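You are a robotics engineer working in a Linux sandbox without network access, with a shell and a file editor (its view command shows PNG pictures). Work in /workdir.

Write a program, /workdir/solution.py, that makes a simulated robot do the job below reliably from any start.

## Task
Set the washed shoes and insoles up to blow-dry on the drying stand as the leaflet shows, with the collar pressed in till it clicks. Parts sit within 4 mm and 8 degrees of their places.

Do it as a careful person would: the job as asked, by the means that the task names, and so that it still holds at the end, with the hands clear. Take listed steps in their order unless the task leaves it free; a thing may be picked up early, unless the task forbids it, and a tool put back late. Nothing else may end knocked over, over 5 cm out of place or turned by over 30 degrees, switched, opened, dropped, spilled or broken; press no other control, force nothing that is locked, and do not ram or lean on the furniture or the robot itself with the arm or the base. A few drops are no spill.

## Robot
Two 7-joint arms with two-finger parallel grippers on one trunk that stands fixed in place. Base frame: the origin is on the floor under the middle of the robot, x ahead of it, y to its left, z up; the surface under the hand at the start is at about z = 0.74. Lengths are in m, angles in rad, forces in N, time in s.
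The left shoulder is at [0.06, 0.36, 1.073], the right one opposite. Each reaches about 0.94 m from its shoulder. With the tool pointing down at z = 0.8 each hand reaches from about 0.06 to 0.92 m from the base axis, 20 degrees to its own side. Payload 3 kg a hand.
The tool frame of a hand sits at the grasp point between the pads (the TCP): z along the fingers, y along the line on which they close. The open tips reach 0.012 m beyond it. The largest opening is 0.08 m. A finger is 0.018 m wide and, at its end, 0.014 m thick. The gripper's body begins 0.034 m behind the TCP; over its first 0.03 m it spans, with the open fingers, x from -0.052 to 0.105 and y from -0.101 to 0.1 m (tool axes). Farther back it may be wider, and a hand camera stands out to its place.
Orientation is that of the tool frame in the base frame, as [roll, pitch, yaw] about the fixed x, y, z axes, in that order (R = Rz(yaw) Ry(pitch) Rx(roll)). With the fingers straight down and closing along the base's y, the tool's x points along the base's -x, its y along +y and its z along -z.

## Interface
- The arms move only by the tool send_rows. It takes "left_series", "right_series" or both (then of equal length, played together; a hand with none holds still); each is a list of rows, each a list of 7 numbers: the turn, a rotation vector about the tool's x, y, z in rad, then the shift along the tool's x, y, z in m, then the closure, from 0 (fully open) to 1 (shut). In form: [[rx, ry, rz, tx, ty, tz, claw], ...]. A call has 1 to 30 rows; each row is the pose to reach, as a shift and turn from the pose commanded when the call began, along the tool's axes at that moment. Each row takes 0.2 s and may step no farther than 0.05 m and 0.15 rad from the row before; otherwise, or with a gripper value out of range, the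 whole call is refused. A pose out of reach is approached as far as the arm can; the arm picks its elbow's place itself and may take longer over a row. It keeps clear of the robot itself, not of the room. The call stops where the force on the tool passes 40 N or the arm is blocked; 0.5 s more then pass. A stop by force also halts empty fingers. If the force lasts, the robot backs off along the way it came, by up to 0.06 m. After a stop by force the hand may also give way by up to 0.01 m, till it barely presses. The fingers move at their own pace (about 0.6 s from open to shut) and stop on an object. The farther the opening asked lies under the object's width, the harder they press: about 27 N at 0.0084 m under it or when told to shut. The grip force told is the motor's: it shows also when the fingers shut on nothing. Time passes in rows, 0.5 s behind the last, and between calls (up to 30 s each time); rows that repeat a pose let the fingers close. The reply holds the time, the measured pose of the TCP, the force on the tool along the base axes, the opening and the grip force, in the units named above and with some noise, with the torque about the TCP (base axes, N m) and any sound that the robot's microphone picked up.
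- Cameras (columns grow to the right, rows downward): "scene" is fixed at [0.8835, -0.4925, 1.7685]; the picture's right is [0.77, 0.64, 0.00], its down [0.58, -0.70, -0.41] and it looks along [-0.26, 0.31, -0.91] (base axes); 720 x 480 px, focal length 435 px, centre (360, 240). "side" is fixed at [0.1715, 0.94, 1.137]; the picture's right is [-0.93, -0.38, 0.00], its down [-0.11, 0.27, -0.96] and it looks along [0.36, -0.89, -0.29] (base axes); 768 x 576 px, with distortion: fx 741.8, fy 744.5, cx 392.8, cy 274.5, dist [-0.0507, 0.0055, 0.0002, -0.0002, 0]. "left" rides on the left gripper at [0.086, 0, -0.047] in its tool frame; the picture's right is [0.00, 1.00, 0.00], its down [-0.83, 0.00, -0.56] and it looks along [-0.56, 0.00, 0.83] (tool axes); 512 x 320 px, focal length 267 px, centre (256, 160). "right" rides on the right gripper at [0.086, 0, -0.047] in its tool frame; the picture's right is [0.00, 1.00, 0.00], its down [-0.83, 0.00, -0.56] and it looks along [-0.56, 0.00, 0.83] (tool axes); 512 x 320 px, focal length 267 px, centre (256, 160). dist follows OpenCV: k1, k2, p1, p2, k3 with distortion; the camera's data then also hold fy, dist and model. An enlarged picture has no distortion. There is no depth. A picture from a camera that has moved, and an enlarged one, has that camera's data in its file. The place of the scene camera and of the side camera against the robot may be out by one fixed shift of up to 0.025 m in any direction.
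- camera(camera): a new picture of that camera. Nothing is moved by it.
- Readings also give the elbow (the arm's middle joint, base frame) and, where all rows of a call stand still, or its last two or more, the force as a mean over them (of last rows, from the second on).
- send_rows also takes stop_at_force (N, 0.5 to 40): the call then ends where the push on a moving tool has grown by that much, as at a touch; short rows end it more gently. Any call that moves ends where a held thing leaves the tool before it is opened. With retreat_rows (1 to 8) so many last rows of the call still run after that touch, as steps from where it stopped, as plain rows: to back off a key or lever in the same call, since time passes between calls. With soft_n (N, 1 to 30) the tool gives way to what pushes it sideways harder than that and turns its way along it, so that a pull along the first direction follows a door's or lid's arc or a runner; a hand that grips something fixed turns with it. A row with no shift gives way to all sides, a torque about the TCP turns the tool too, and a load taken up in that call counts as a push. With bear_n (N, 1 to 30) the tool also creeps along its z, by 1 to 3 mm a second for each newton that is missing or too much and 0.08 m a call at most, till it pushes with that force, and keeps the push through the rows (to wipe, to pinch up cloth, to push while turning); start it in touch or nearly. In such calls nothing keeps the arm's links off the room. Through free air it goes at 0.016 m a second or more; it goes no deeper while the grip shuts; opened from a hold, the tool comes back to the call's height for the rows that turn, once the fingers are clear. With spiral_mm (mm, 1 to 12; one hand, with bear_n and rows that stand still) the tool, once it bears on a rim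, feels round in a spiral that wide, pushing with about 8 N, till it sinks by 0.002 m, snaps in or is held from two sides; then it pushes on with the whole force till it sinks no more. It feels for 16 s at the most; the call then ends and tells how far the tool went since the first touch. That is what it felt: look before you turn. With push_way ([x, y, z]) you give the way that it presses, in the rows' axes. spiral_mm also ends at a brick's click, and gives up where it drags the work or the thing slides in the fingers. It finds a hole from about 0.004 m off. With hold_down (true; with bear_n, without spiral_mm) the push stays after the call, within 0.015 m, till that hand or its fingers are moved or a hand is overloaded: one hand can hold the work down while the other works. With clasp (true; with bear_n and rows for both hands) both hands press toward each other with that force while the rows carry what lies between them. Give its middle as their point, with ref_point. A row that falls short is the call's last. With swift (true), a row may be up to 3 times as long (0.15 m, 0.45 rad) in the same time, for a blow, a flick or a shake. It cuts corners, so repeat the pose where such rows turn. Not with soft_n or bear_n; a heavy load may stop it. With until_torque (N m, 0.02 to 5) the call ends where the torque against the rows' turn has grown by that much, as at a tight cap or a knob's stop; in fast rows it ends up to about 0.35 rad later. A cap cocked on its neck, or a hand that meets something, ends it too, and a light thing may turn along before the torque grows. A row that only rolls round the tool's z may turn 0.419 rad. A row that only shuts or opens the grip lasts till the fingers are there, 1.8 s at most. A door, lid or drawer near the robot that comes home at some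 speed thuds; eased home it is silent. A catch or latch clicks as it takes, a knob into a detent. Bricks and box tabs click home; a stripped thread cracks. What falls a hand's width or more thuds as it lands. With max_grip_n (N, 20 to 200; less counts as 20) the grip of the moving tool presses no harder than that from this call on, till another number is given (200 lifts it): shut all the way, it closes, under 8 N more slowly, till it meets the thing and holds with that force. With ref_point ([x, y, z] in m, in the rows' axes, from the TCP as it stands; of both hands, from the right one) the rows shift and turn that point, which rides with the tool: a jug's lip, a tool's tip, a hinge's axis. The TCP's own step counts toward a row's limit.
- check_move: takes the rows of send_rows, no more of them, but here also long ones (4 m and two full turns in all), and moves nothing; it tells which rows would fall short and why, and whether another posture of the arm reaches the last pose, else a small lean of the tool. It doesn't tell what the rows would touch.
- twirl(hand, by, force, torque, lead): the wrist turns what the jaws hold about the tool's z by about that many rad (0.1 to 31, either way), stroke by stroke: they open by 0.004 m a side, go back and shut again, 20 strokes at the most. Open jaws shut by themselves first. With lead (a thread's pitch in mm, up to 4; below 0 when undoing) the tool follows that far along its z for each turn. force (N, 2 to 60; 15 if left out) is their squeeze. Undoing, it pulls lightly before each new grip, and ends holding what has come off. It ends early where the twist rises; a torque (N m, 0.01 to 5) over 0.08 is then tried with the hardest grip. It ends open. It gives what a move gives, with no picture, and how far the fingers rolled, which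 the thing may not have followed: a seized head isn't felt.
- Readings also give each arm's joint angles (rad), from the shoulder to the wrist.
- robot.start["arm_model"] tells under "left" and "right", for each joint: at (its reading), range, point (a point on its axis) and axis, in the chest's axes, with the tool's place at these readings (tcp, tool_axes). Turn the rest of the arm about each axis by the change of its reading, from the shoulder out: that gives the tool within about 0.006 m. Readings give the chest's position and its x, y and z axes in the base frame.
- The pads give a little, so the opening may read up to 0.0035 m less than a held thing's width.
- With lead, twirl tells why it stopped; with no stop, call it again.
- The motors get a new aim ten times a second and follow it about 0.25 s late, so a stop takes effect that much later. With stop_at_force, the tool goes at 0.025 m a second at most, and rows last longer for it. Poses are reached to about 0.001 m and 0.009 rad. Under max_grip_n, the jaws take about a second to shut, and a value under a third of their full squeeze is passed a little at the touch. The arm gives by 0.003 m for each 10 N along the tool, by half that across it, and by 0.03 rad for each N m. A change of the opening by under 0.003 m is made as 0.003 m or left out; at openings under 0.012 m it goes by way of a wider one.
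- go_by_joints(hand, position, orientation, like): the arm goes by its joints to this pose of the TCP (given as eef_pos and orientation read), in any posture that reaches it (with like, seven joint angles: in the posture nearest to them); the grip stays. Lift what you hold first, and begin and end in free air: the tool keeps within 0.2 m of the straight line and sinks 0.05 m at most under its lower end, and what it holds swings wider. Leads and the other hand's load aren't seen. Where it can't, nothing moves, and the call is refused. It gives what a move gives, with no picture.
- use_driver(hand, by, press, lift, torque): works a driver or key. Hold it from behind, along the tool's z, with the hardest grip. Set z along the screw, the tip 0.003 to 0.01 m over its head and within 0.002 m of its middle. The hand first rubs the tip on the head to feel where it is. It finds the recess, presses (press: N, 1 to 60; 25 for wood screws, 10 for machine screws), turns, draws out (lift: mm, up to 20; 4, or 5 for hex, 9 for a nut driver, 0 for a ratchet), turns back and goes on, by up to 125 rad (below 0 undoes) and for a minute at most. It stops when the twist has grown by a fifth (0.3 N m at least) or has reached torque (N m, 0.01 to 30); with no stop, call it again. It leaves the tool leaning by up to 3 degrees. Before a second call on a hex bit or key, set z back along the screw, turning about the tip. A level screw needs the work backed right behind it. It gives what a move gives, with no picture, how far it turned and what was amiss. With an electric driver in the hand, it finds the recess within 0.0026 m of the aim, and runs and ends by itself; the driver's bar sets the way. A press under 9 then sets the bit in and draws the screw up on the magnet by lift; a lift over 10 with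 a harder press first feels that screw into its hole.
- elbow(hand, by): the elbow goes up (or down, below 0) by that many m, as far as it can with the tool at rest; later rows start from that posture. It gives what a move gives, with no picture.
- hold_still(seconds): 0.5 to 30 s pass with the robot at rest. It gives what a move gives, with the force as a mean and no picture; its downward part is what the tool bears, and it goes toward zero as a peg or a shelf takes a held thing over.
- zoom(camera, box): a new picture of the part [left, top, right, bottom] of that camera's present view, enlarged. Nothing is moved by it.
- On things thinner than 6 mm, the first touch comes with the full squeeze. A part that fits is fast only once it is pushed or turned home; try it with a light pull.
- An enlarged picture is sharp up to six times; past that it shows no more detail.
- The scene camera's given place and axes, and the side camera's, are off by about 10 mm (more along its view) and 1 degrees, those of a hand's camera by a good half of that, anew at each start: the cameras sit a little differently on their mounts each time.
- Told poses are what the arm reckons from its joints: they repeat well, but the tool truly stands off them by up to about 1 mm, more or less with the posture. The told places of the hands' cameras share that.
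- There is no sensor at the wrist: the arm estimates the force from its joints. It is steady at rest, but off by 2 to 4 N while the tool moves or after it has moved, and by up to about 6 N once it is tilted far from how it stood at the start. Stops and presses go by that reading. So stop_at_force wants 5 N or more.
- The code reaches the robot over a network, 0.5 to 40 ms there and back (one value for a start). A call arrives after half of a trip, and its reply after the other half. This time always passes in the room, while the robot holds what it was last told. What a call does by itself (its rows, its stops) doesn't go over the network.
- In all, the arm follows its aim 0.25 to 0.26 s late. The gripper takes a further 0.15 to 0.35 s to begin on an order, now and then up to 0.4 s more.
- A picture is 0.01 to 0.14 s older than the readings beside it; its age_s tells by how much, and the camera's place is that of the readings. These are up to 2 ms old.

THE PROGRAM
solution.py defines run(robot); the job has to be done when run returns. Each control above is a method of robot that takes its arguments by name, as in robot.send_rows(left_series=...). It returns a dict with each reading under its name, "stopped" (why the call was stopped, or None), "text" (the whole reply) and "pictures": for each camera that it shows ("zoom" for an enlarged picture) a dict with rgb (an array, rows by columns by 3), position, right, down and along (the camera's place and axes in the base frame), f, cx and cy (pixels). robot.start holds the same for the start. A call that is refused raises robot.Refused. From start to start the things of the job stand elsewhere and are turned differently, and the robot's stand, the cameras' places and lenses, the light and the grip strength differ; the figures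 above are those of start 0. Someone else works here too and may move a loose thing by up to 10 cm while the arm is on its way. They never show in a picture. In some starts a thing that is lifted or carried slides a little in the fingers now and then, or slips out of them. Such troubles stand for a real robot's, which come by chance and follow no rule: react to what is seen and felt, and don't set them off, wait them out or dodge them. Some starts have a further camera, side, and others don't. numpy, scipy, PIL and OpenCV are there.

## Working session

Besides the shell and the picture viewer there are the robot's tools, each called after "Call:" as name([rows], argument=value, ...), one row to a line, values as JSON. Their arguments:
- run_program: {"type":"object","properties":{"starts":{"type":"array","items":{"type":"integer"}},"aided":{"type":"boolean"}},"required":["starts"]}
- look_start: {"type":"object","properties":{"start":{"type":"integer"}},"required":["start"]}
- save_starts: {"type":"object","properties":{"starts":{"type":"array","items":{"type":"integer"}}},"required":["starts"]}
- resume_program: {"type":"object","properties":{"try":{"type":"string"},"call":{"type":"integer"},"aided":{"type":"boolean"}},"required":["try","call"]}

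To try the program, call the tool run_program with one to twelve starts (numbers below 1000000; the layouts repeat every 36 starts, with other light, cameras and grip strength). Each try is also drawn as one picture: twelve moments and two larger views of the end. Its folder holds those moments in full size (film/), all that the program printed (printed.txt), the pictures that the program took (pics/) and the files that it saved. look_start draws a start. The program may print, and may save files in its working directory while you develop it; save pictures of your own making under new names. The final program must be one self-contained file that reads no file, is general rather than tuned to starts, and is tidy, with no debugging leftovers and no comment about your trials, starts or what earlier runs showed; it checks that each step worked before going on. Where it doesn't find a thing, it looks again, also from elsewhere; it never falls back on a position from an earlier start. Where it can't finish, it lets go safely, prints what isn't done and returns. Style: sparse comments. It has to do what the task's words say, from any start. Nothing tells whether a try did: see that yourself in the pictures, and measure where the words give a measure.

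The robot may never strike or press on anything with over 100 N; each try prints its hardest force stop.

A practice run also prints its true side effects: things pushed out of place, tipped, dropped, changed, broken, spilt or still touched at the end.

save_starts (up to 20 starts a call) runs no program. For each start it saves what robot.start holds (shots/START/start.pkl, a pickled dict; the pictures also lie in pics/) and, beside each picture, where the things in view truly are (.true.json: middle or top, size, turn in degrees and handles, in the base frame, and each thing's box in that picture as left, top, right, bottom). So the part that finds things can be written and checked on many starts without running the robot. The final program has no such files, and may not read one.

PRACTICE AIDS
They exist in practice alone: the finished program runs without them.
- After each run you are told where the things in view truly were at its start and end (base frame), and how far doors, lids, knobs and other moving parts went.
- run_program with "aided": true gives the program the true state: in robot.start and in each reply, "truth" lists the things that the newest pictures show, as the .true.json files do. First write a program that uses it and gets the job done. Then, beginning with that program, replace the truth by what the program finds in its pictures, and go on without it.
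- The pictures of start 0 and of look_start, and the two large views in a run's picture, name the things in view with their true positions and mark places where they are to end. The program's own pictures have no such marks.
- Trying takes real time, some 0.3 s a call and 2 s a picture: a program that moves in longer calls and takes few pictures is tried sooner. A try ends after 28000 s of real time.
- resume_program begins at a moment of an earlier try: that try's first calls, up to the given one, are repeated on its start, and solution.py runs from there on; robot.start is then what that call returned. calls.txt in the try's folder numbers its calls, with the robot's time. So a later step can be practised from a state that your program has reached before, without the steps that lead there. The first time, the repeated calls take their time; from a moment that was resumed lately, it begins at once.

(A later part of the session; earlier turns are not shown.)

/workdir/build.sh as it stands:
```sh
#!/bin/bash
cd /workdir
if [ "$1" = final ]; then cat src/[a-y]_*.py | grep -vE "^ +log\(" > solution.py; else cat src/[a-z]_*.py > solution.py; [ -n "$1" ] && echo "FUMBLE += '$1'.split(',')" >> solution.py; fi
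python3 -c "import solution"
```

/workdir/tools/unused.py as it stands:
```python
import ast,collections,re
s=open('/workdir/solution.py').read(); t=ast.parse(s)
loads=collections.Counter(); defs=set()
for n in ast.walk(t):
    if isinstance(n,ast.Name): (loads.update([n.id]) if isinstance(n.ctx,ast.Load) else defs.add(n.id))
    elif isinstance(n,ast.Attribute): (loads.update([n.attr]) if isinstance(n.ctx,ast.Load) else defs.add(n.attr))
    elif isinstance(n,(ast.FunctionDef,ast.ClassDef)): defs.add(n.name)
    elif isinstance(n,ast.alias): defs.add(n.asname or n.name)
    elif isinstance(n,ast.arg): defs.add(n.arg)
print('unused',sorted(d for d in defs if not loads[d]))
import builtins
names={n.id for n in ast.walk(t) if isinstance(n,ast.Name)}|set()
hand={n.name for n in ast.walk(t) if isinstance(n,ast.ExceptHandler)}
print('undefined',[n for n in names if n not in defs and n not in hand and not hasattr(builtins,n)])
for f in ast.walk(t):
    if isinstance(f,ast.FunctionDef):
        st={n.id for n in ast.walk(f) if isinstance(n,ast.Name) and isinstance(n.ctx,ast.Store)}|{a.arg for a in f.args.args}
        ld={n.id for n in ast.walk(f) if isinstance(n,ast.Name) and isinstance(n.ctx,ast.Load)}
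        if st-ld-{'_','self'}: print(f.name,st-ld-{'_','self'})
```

```bash
cd /workdir && for s in 360 341 343 344 335 334 332 353; do echo "== $s $(grep 'TAKE.*dryer' runs/101_start$s/log.txt | head -3 | cut -c1-90 | tr '\n' '|')"; sed -n '/LEVERED/,$p' runs/101_start$s/log.txt | grep -v " fit \| grip \|unwind\|^.*END\|TRUE" | sed 's/ q \[.*//' | cut -c1-150 | head -34; done
```

```text
== 360 [492 652s] TAKE right dryer grasp [  -2.1    6.4   63.2 -180.   -75.   108. ] opening 69.5|
[547 748s] LEVERED 6 False
[547 748s] put: left 0.5
[548 750s]   open left 51.7 -> gap 55.4 F [-2.5  1.  -3.4]
[549 751s]   open left 57.7 -> gap 57.3 F [-2.6  0.5 -0.2]
[550 753s]   open left 0 -> gap 53.1 F [-2.5  0.7 -0.4]
[551 753s] TRUTH off travel hair dryer 9.7 [275.  47. 114.] 172.0 8
[551 753s] CATCH 0.88 53.1 [ 2.8 -0.5  5.6  3.1  6.9  4.5] truth-est [ 9.4 -0.7 -2.2] tilt 8/0
[552 755s]   rows {'stop_at_force': 14} F [-0.8  0.6  0.9] gap 0.0531 STOP stopped in row 5 (left hand): FORCE []
[552 755s] placed [ 1.2  0.7  2.7  0.4 -2.5  0.1] [4.9 2.5] truth-est [ 8.5 -0.5 -5.5] tilt 8/1
[552 755s] plan dryer 12.1 1 InHand
[552 755s] PUT [325.2  35.4  46.    0.   -0.  167.2] tool [338.2  25.9 152.5   0.1   6.9 -36.7] F [-0.8  0.6  0.9]
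[553 756s]   swivel 0 [-1.6  0.7  2.3] 0.082 53.1
[554 757s]   swivel 0 [-3.4  0.8  5.8] 0.082 53.1
[559 759s] regrip 0.86 0.89 [-0.1 -0.1 -0.  -0.9 -0.1 -0.1]
[566 772s] across dryer 0.88 [ 0.9 -0.   2.8 -0.  -0.1 -0. ] truth-est [-1.4 -0.1 -2.1] tilt 1/0
[571 780s]   rows {'stop_at_force': 7} F [-4.7 -2.5 -0.5] gap 0.0529 STOP stopped in row 2 (left hand): FORCE []
[571 780s] touch: left 0.6
[572 783s]   rows {'bear_n': 8} F [-6.3 -3.1  8.1] gap 0.0529 STOP  []
[573 785s]   rows {'bear_n': 30} F [-7.9  0.9 28.5] gap 0.0529 STOP  ['heard: snap']
[573 785s] put: left -0.5
[574 787s]   open left 49.4 -> gap 53.1 F [-1.6  0.3  0.5]
[575 788s]   open left 55.4 -> gap 56.1 F [-0.8 -0.4  0.4]
[576 789s]   open left 58.6 -> gap 59.0 F [-0.8 -0.4  0.4]
[577 790s]   open left 61.8 -> gap 62.2 F [-0.8 -0.4  0.5]
[578 792s]   open left 64.9 -> gap 65.1 F [-0.9 -0.4  0.5]
[582 794s] placed [-0.6 -0.4  0.9 -0.3  0.2  0.3] [0.8 0.5] truth-est [-0.4  0.2 -0.6] tilt 2/2
[606 833s] plan spout 12.3 1 Stop
[608 842s] TAKE right spout grasp [17.  0. 47.  0.  0.  0.] opening 40 tool [421.5  60.5 102.    0.8  -4.2 171.1]
[623 863s]   open right 0 -> gap 20.4 F [-1.   1.1  1.1]
[624 863s] PUT [434.1  55.6  56.    0.   -0.  167. ] tool [417.1  59.5 102.9   0.5   1.9 167. ] F [-1.   1.1  1.1]
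[627 864s] regrip 1.0 1.0 [ 0.   0.  -0.   0.6 -0.1  0.1]
[632 869s] touch: left 0.1
[633 871s]   rows {'bear_n': 10} F [-0.6  0.9  9.4] gap 0.0204 STOP  []
[633 871s] put: left -0.0
== 341 [525 726s] TAKE right dryer grasp [   0.    0.   65. -100.   90.    0.] opening 69.5 tool |[574 802s] TAKE left dryer grasp [  0.   0. 112.   0.   0.  20.] opening 76.4 tool [ 600.1|
[608 839s] LEVERED 8 True
[608 839s] put: left 1.6
[609 841s]   open left 51.9 -> gap 55.4 F [0.9 0.1 3.2]
[610 842s]   open left 57.9 -> gap 58.5 F [ 0.6 -1.1  0.5]
[611 844s]   open left 61.1 -> gap 61.6 F [ 0.3 -1.   0.6]
[612 845s]   open left 64.3 -> gap 64.4 F [ 0.8 -0.6  0.5]
[613 846s]   open left 67.4 -> gap 67.5 F [ 0.8 -0.5  0.4]
[616 848s] placed [ 0.8  1.4  0.   0.   0.  -0.6] [1.2 0.6] truth-est [ 0.2 -1.1  0.1] tilt 2/2
[634 874s] plan spout 12.1 1 Stop
[634 874s] TAKE left spout grasp [17.  0. 47.  0.  0.  0.] opening 40 tool [651.4 -27.  101.8  -0.7  -4.7 -96.1]
[645 892s]   open left 0 -> gap 20.7 F [0.6 1.5 0. ]
[646 892s] PUT [650.8 -14.1  56.   -0.   -0.  -93.4] tool [649.6 -31.9 102.6  -0.4   0.8 -93.1] F [0.6 1.5 0. ]
[651 895s] regrip 1.0 1.0 [ 0.1 -0.1 -0.3 -0.4 -0.2  0. ]
[656 901s]   rows {'stop_at_force': 7} F [ 0.8 -0.2  1.6] gap 0.0207 STOP stopped in row 2 (left hand): FORCE []
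[656 901s] touch: left 0.2
[657 903s]   rows {'bear_n': 10} F [-0.3  1.   9.1] gap 0.0207 STOP  []
[657 903s] put: left -0.1
[658 904s]   open left 32.7 -> gap 32.8 F [-0.1  0.3  0.5]
[661 907s] placed [ 0.2  1.3 -0.  -0.1 -0.  -0.7] [1.4 0.7] truth-est [ 0.3 -0.1  0.2] tilt 4/4
[661 907s] plan spout 12.0 1 Stop
[661 907s] TAKE left spout grasp [17.  0. 47.  0.  0.  0.] opening 40 tool [561.  -21.9 102.    1.3  -4.6 -91. ]
[671 918s]   open left 0 -> gap 20.7 F [0.6 0.2 0. ]
[672 918s] PUT [562.8  -9.   56.   -0.   -0.  -93.3] tool [561.7 -25.7 103.8   0.5   0.3 -93.4] F [0.6 0.2 0. ]
[677 921s] regrip 1.0 1.0 [-0.   0.1  0.1  0.2 -0.  -0. ]
[682 926s] touch: left -0.2
[683 928s]   rows {'bear_n': 10} F [-2.   1.6  9.7] gap 0.0203 STOP  []
[683 928s] put: left -0.4
[684 930s]   open left 32.3 -> gap 32.4 F [ 0.9  0.  -0.2]
[687 932s] placed [ 0.   1.1 -0.  -0.  -0.  -0.5] [1.1 0.5] truth-est [ 0.6 -0.4  0.1] tilt 4/4
[705 958s] plan spout 12.1 1 Stop
[705 958s] TAKE left spout grasp [17.  0. 47.  0.  0.  0.] opening 40 tool [651.9 -26.8 101.8  -0.7  -4.7 -95.5]
[716 976s]   open left 0 -> gap 20.7 F [ 1.8 -0.2  2. ]
[717 976s] PUT [651.1 -13.9  56.    0.   -0.  -93.3] tool [650.  -32.4 102.4  -0.5   0.8 -93.4] F [ 1.8 -0.2  2. ]
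[722 979s] regrip 1.0 1.0 [ 0.1 -0.1 -0.3 -0.4 -0.2  0. ]
== 343 [457 615s] TAKE right dryer grasp [  0.   0.  65. 100.  90.   0.] opening 69.5 tool [ 711.|[503 686s] TAKE right dryer grasp [  0.   0. 112.   0.   0.  20.] opening 76.4 tool [774.8|
[537 725s] LEVERED 8 True
[537 725s] put: left 1.5
[538 727s]   open right 52.1 -> gap 55.6 F [-0.2 -0.9  4. ]
[539 729s]   open right 58.1 -> gap 58.6 F [ 0.2 -1.2  1.9]
[540 730s]   open right 61.3 -> gap 61.6 F [ 0.1 -1.2  1.9]
[541 731s]   open right 64.5 -> gap 64.6 F [ 0.1 -1.1  2. ]
[542 732s]   open right 67.6 -> gap 67.6 F [ 0.1 -1.2  2. ]
[545 735s] placed [-0.   0.3 -0.   0.   0.  -0.5] [0.1 0.5] truth-est [ 0.3 -0.2  0.1] tilt 2/2
[565 766s] plan spout 12.2 1 Stop
[569 780s] TAKE left spout grasp [17.  0. 47.  0.  0.  0.] opening 40 tool [702.4 -24.7 101.8   2.   -4.5 -14.3]
[582 798s]   open left 0 -> gap 20.6 F [-0.2  1.7  0.8]
[583 798s] PUT [690.6 -19.8  56.   -0.   -0.  -17.1] tool [707.9 -25.2 102.9   0.7   0.5 -16.9] F [-0.2  1.7  0.8]
[588 801s] regrip 0.98 0.98 [-0.1 -0.1  0.   0.6  0.1  0.2]
[593 806s] touch: left 0.3
[594 808s]   rows {'bear_n': 10} F [-5.   3.7 10.7] gap 0.0206 STOP  []
[594 808s] put: left 0.2
[595 810s]   open left 32.6 -> gap 32.6 F [ 0.1  1.2 -1.1]
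[598 812s] placed [-0.7 -0.7  0.   0.1 -0.   0.7] [1.  0.7] truth-est [1.  0.2 0.1] tilt 4/4
== 344 [529 682s] TAKE right dryer grasp [  0.   0. 112.   0.   0. 160.] opening 76.4 tool [ 721.|
[561 721s] LEVERED 6 False
[561 721s] put: left 0.8
[562 723s]   open right 51.9 -> gap 55.6 F [-2.5 -1.1  2. ]
[563 724s]   open right 57.9 -> gap 57.7 F [-2.  -1.2  2.4]
[564 726s]   open right 61.1 -> gap 60.6 F [-2.1 -1.2  2.2]
[565 727s]   open right 0 -> gap 52.5 F [-2.1 -0.9  2.4]
[566 727s] TRUTH off travel hair dryer 10.6 [ 668. -110.  114.] -85.0 7
[566 727s] CATCH 0.8 52.5 [ 1.8 -1.2  5.2  2.   6.6  1.9] truth-est [ 9.8 -2.6 -3.2] tilt 7/0
[567 729s] placed [ 0.7  0.3  1.8 -0.6 -1.8 -0. ] [3.6 1.9] truth-est [ 8.2 -2.8 -4.1] tilt 7/1
[567 729s] plan dryer 12.0 1 InHand
[567 729s] PUT [667.  -58.6  46.    0.   -0.  -86.8] tool [671.7 -42.4 148.9  -0.8   6.4  71.8] F [-2.3 -2.6 13.5]
[568 730s]   swivel 0 [-1.2 -2.6 12.3] 0.199 52.5
[569 731s]   swivel 0 [-1.6 -2.3 14.1] 0.199 52.5
[574 734s] regrip 0.81 0.79 [-0.1  0.   0.2  0.1  0.2 -0. ]
[578 741s] across dryer 0.81 [-1.1  0.   2.1  0.   0.3 -0. ] truth-est [-0.8 -0.  -1.5] tilt 0/0
[583 750s] touch: left 0.6
[584 752s]   rows {'bear_n': 8} F [-0.7 -0.2  6.4] gap 0.0525 STOP  []
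[585 754s]   rows {'bear_n': 30} F [-0.9 -0.3  1.6] gap 0.0525 STOP stopped in row 3 (right hand): the force on the tool passed its limit at 40 N (the
[585 754s] put: left -0.6
[586 756s]   open right 49.0 -> gap 52.5 F [-1.3  0.   4. ]
[587 757s]   open right 55.0 -> gap 54.6 F [-1.2  0.   4. ]
[588 759s]   open right 58.2 -> gap 58.5 F [-1.3  0.   4.2]
[589 760s]   open right 61.4 -> gap 61.6 F [-1.2  0.1  4.1]
[590 761s]   open right 64.5 -> gap 64.5 F [-1.2  1.2  4.5]
[594 763s] placed [ 0.1  0.2  0.6  0.2  0.2 -0.1] [0.6 0.3] truth-est [-1.  -0.1 -0.3] tilt 2/2
[620 804s] plan spout 12.1 1 Stop
[626 818s] TAKE left spout grasp [17.  0. 47.  0.  0.  0.] opening 40 tool [705.2  32.4 101.9   1.2  -4.7 -85.1]
[638 835s]   open left 0 -> gap 20.5 F [-2.6  0.3  0.7]
[639 835s] PUT [705.3  44.5  56.    0.   -0.  -86.7] tool [706.3  26.7 102.7   0.1   0.6 -86.8] F [-2.6  0.3  0.7]
[642 836s] regrip 1.0 1.0 [ 0.2  0.  -0.3  0.  -0.4 -0. ]
[647 842s]   rows {'stop_at_force': 7} F [-1.1 -0.4  0.3] gap 0.0205 STOP stopped in row 2 (left hand): FORCE []
[647 842s] touch: left 0.6
[648 844s]   rows {'bear_n': 10} F [-2.1 -0.7  9.7] gap 0.0205 STOP  []
[648 844s] put: left 0.4
== 335 [647 770s] TAKE right dryer grasp [  0.   0. 112. -15.   0. 160.] opening 76.4 tool [ 848.|
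[681 812s] LEVERED 6 False
[681 812s] put: left 2.0
[682 814s]   open right 53.9 -> gap 57.6 F [ 0.1 -0.4 -3.9]
[683 815s]   open right 59.9 -> gap 60.4 F [ 0.  -0.3 -1.2]
[684 817s]   open right 0 -> gap 57.6 F [-0.3 -0.6 -1.3]
[685 817s] CATCH 0.82 57.6 [ 0.1 -0.5  0.3 -0.3  1.3  2.2] truth-est [ 1.1  1.3 -1.8] tilt 2/1
[686 818s] placed [ 0.3  0.4 -0.7  0.3 -2.1 -0.1] [2.4 2.1] truth-est [3.2 1.1 0.2] tilt 2/0
[686 818s] plan dryer 12.1 1 InHand
[686 818s] PUT [681.6  61.1  46.   -0.    0.   -6.5] tool [680.8  60.1 161.5 -11.7   2.7 152.2] F [0.7 0.3 5.6]
[687 819s]   swivel 0 [-0.1 -0.7  3.7] 0.161 57.6
[688 820s]   swivel 0 [ 0.6  0.1 -0.4] 0.161 57.6
[693 823s] regrip 0.82 0.82 [-0.   0.   0.1  0.2  0.3  0.1]
[695 828s] across dryer 0.83 [ 1.9  0.  -1.3  0.  -0.2  0. ] truth-est [2.  0.2 1.4] tilt 0/0
[700 837s] touch: left 1.5
[701 839s]   rows {'bear_n': 8} F [-1.9 -2.2  7.2] gap 0.0576 STOP  []
[702 841s]   rows {'bear_n': 30} F [-7.7 -7.3 29.1] gap 0.0576 STOP  ['heard: snap']
[702 841s] put: left 0.1
[703 843s]   open right 54.1 -> gap 57.8 F [0.8 0.5 0.4]
[704 844s]   open right 60.1 -> gap 59.9 F [1.  1.2 0.7]
[705 846s]   open right 63.3 -> gap 63.8 F [0.9 1.  0.6]
[706 847s]   open right 66.5 -> gap 66.9 F [0.9 1.1 0.8]
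[707 848s]   open right 69.6 -> gap 69.7 F [0.9 1.2 0.8]
[711 850s] placed [ 1.  -0.2  0.   0.2  0.  -0.1] [1.1 0.2] truth-est [-0.2  0.4  0.1] tilt 2/2
[735 889s] plan spout 12.2 1 Stop
[747 907s] TAKE left spout grasp [17.  0. 47.  0.  0.  0.] opening 40 tool [598.1 115.9 101.6  -0.2  -4.7  -9.2]
[759 923s]   open left 0 -> gap 20.5 F [ 2.5 -0.6  2.4]
[760 923s] PUT [586.4 116.1  56.   -0.    0.   -6.6] tool [603.9 114.  102.   -0.    0.8  -6.6] F [ 2.5 -0.6  2.4]
[765 926s] regrip 1.0 1.0 [ 0.1  0.1 -0.3 -0.3 -0.2 -0.1]
[770 931s]   rows {'stop_at_force': 7} F [-1.6 -0.3  2.3] gap 0.0205 STOP stopped in row 2 (left hand): FORCE []
[770 931s] touch: left 1.4
[771 933s]   rows {'bear_n': 10} F [-3.6  0.4  9.5] gap 0.0205 STOP  []
[771 933s] put: left 1.0
[772 935s]   open left 32.5 -> gap 32.5 F [-0.2  0.1  1. ]
[775 937s] placed [-0.8  0.4  0.1 -0.  -0.  -0.4] [0.8 0.4] truth-est [0.2 0.1 0.2] tilt 4/4
== 334 [483 658s] TAKE right dryer grasp [  -1.1    6.7   63.2 -180.   -75.    99. ] opening 69.5|
[539 760s] LEVERED 6 False
[539 760s] put: left 0.3
[540 761s]   open left 52.0 -> gap 55.5 F [ 0.2  0.1 -0.8]
[541 763s]   open left 58.0 -> gap 57.7 F [ 0.4  0.2 -0.5]
[542 764s] MISHAP the dryer slipped out of the fingers
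[547 774s] TRUTH off dryer collar 42.5 [830.  -7.  75.] -112.0 112
[552 780s] find collar 1.62 [811.4  -2.8  83.2 122.3 -46.2  52.4]
[552 780s] find dryer 1.24 [828.2  -6.6  77.  115.5   9.6  80.3]
[561 802s] find collar 1.78 [811.9  -2.9  82.8 122.4 -45.8  52.1]
[571 820s] find dryer 1.31 [828.3  -7.7  75.7 114.9   9.4  80.7]
[583 845s] plan shoe 23.2 1 Stop
[583 845s] TAKE left shoe grasp [-10.   0.  35.   0.  25. 180.] opening 67 tool [ 624.3  -77.4   47.     0.    25.  -164.3]
[594 868s]   open left 0 -> gap 57.0 F [-2.2  2.2  2.7]
[595 868s] PUT [630.9 -74.9  12.   -0.    0.   15.3] tool [ 621.7  -77.4   46.     0.    25.  -164.7] F [-2.2  2.2  2.7]
[600 871s] regrip 0.87 0.92 [ 0.4  0.8 -3.   1.2 -3.3 -0.9]
[605 876s]   rows {'stop_at_force': 7} F [-0.8  1.8 -0.7] gap 0.057 STOP stopped in row 2 (left hand): FORCE []
[605 876s] touch: left 1.8
[605 876s] put: left 1.8
[606 878s]   open left 67 -> gap 67.0 F [ 0.   2.4 -1. ]
[609 880s] placed [-1.1 -0.3 -0.   0.   0.  -0.2] [1.2 0.2] truth-est [ 0.8 -0.2  0.5] tilt 0/0
[609 880s] plan collar 54.7 1 Handover
[612 898s] TAKE right collar grasp [  4.    0.   17.1 180.   30.  180. ] opening 74 tool [829.1  -6.9  80.3   8.3  37.6 174.5]
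[627 920s]   open right 0 -> gap 55.1 F [-1.1 -0.7 -1.4]
[636 935s] TRUTH off travel hair dryer 56.7 [866. -28.  30.] 110.0 100
[636 935s] regrip 0.22 0.92 [  1.7  -0.    2.1  -2.  -34.2   1.2]
[636 935s] ADOPT
[640 942s] regrip 0.93 0.93 [ 0.2  0.  -0.2 -0.1 -0.2 -0.1]
[641 942s] across collar 0.99 [ 0.4  0.   1.3  0.  -0.3  0. ] truth-est [-0.1 -0.3  0.6] tilt 104/104
[646 950s]   open left 0 -> gap 55.1 F [-1.6  1.5  1.3]
[648 952s]   open right 74 -> gap 74.0 F [ 0.4 -1.2  0.9]
[652 959s] plan collar 19.3 1 InHand
[652 959s] PUT [ 805.2   18.8   34.     0.    -0.  -179.6] tool [ 804.8   18.9   64.1   -0.5   15.  -179.7] F [-0.6  1.6  1.8]
[658 970s] regrip 0.97 0.97 [ 0.  -0.  -0.  -0.2 -0.   0.1]
[664 975s] regrip 0.96 0.95 [ 0.  -0.  -0.  -0.2  0.   0.1]
== 332 [464 584s] TAKE right dryer grasp [   0.    0.  112.    0.    0. -180.] opening 76.4 tool |
[497 626s] LEVERED 4 False
[497 626s] put: left 2.6
[498 628s]   open right 52.0 -> gap 55.5 F [-0.4 -0.2  1.2]
[499 629s]   open right 58.0 -> gap 58.6 F [0.1 0.5 2.2]
[500 630s]   open right 61.2 -> gap 61.7 F [0.2 0.4 2.3]
[501 632s]   open right 0 -> gap 55.5 F [0.  0.5 1.9]
[502 632s] CATCH 0.86 55.5 [0.2 0.8 4.  0.6 4.3 1.8] truth-est [ 3.8  1.2 -2.7] tilt 4/0
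[503 634s] placed [-0.5  0.2  1.9  0.3 -1.8 -0. ] [4.3 1.8] truth-est [ 5.6  1.6 -2.2] tilt 4/0
[503 634s] plan dryer 12.2 1 InHand
[503 634s] PUT [ 422.6  127.7   46.     0.     0.  -178.5] tool [429.4 127.5 155.5  -0.1   6.2  -0.9] F [-0.6 -1.6 13. ]
[504 634s]   swivel 0 [-1.2 -1.7 13.2] 0.051 55.5
[505 635s]   swivel 0 [-0.6 -0.4 13. ] 0.051 55.5
[510 638s] regrip 0.84 0.84 [-0.2 -0.   0.3  0.  -0.3  0. ]
[513 644s] across dryer 0.74 [-1.   0.   0.9  0.   0.1 -0. ] truth-est [-0.6  0.8 -1.5] tilt 0/0
[518 653s]   rows {'stop_at_force': 7} F [-0.9  0.4  3.9] gap 0.0555 STOP stopped in row 2 (right hand): FORCE []
[518 653s] touch: left 2.8
[519 655s]   rows {'bear_n': 8} F [-1.7 -0.5  9.2] gap 0.0555 STOP  []
[520 658s]   rows {'bear_n': 30} F [-6.  -6.  30.4] gap 0.0555 STOP  ['heard: snap']
[520 658s] put: left 1.6
[521 660s]   open right 52.0 -> gap 55.8 F [-2.3  0.4  1.5]
[522 661s]   open right 58.0 -> gap 57.7 F [-1.9  0.5  1.4]
[523 662s]   open right 61.2 -> gap 61.7 F [-1.9  0.5  1.4]
[524 663s]   open right 64.4 -> gap 64.8 F [-1.9  0.5  1.5]
[525 664s]   open right 67.5 -> gap 67.6 F [-1.9  0.5  1.4]
[529 666s] placed [-0.2  0.2  0.5  0.3  0.3 -0.2] [0.5 0.5] truth-est [-0.2  0.5 -0.2] tilt 2/2
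[551 701s] plan spout 12.3 1 Stop
[551 701s] TAKE right spout grasp [17.  0. 47.  0.  0.  0.] opening 40 tool [512.4  83.4 102.6  -0.4  -4.6 176.8]
[563 720s]   open right 0 -> gap 20.5 F [1.  0.5 1.4]
[564 720s] PUT [ 524.7   86.1   56.     0.     0.  -178.7] tool [ 507.9   85.8  103.6   -0.     1.4 -178.5] F [1.  0.5 1.4]
[567 721s] regrip 1.0 1.0 [ 0.2  0.  -0.2 -0.  -0.4 -0. ]
[572 727s]   rows {'stop_at_force': 7} F [-1.5  1.5  0.7] gap 0.0205 STOP stopped in row 2 (right hand): FORCE []
[572 727s] touch: left 0.6
[573 729s]   rows {'bear_n': 10} F [0.5 1.1 9.6] gap 0.0205 STOP  []
[573 729s] put: left 0.3
== 353 [520 721s] TAKE right dryer grasp [  -2.1    6.4   63.2 -180.   -75.   108. ] opening 69.5|
[572 798s] LEVERED 6 False
[572 798s] put: left 2.8
[573 799s]   open left 52.0 -> gap 55.5 F [-0.8 -1.5 -3. ]
[574 801s]   open left 58.0 -> gap 57.5 F [-0.7 -1.5 -2.6]
[575 803s] MISHAP the dryer slipped out of the fingers
[580 812s] TRUTH off dryer collar 39.1 [404.  75.  70.] -84.0 68
[587 820s] find collar 1.36 [422.2  74.   63.  -35.8 -62.   36.8]
[587 820s] find dryer 1.33 [410.2  74.6  67.9  -7.1  65.6 169.6]
[597 847s] find collar 1.75 [422.3  73.6  63.1 -46.9 -56.   49.7]
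[605 861s] find dryer 1.3 [409.6  74.2  67.4  -5.8  65.4 170.8]
[616 880s] plan collar inf 0 []
[616 880s] ASIDE collar [404.  75.  70.] 19.9 1
[619 916s] TAKE right collar grasp [  0.   0.  24. 180.  75. 180.] opening 74 tool [399.9  75.4  71.6  -1.1  36.9  -2.8]
[631 931s]   open right 0 -> gap 54.5 F [ 2.1 -1.2  0.5]
[632 931s] PUT [ 425.6 -117.3   23.1   -2.4  -68.1   75.2] tool [ 418.9 -138.2   29.7   -1.3   41.1   72.2] F [ 2.1 -1.2  0.5]
[634 934s]   rows {} F [ 2.3  0.2 -1.6] gap 0.0 STOP stopped in row 5 (right hand): the held thing left the tool; the commanded pose is now the measur
[634 934s] MISHAP the collar slipped out of the fingers
[640 945s] TRUTH off travel hair dryer 52.4 [342.  33.  39.] 117.0 113
[645 952s] find collar 1.63 [ 437.4   41.9   80.6 -117.4  -48.   142.5]
[645 952s] find dryer 1.01 [ 416.    28.3   73.4 -113.5    8.6  117.1]
[653 974s] find collar 1.8 [ 437.7   42.    80.4 -119.3  -51.1  144.9]
[662 989s] find dryer 1.25 [ 416.5   28.2   73.4 -113.6    8.8  116.6]
[676 1016s] plan spout 12.2 1 Stop
[680 1028s] TAKE left spout grasp [  17.    0.   47.    0.    0. -180.] opening 40 tool [530.4 113.2 102.   -0.9   5.   -1.1]
[692 1044s]   open left 0 -> gap 20.8 F [ 0.4 -3.1 -2.3]
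[693 1044s] PUT [542.8 111.8  56.   -0.    0.  176.8] tool [525.7 113.  103.1  -0.3  -0.8  -3.3] F [ 0.4 -3.1 -2.3]
[696 1045s] regrip 0.86 0.85 [ 0.3  0.1 -0.3 -0.2 -1.2 -0.4]
[701 1050s]   rows {'stop_at_force': 7} F [ 0.5 -1.2 -0.4] gap 0.0205 STOP stopped in row 2 (left hand): FORCE []
[701 1050s] touch: left 0.4
[702 1052s]   rows {'bear_n': 10} F [0.7 0.1 9.3] gap 0.0205 STOP  []
[702 1052s] put: left -0.4
[703 1054s]   open left 32.5 -> gap 32.5 F [ 0.  -1.5 -1.4]
[706 1056s] placed [-0.8  0.   0.1  0.  -0.   0.1] [0.9 0.1] truth-est [0.3 0.2 0.2] tilt 4/4
```

```bash
cd /workdir && ./build.sh final && python3 tools/unused.py; awk 'length>120' solution.py | head; diff bak/final_src22.py solution.py; cp solution.py bak/final_src23.py
```

```text
unused ['_', 'run']
undefined []
1888a1889,1899
>     def catch(self):
>         """Grips the dryer again, which sinks against a finger when the collar comes free, and sets it upright."""
>         arm, thing = self.arm, self.thing
>         arm.held, arm.unsure = thing, True
>         arm.open(0)
>         starts = [thing.T @ shift(22, 0, -12) @ turn(y=lean) @ shift(-22, 0, 12) for lean in (0, 4, 8, 12)]
>         found, seen = self.job.fit_held(arm, arm.picture(thing), starts, (2, 2, 2, 0.04, 0.06, 0.04))
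>         if found > 0.6 and arm.seen is not None:
>             arm.grip, arm.seen = arm.grip @ inv(arm.seen) @ seen, seen
>         arm.feel(self.above(1), 14)
> 
1897c1908,1909
<         if seat in SEATS[-2:] and not self.job.clicked:
---
>         on_collar = seat in (SEATS[-1], IN_COLLAR)
>         if (on_collar or seat is SEATS[-2]) and not self.job.clicked:
1898a1911,1912
>         if on_collar and not self.job.clicked:
>             raise Mishap('the collar does not click')
1903c1917
<         for step in arm.gap + np.array([-3.5, 2.5, 12] if thing.kind is DRYER and seat else [12]):
---
>         for step in arm.gap + np.array([-3.5, 2.5, 5.7, 8.9, 12] if thing.kind is DRYER and seat else [12]):
1904a1919,1920
>             if on_collar and not self.job.clicked:
>                 return self.catch()
```

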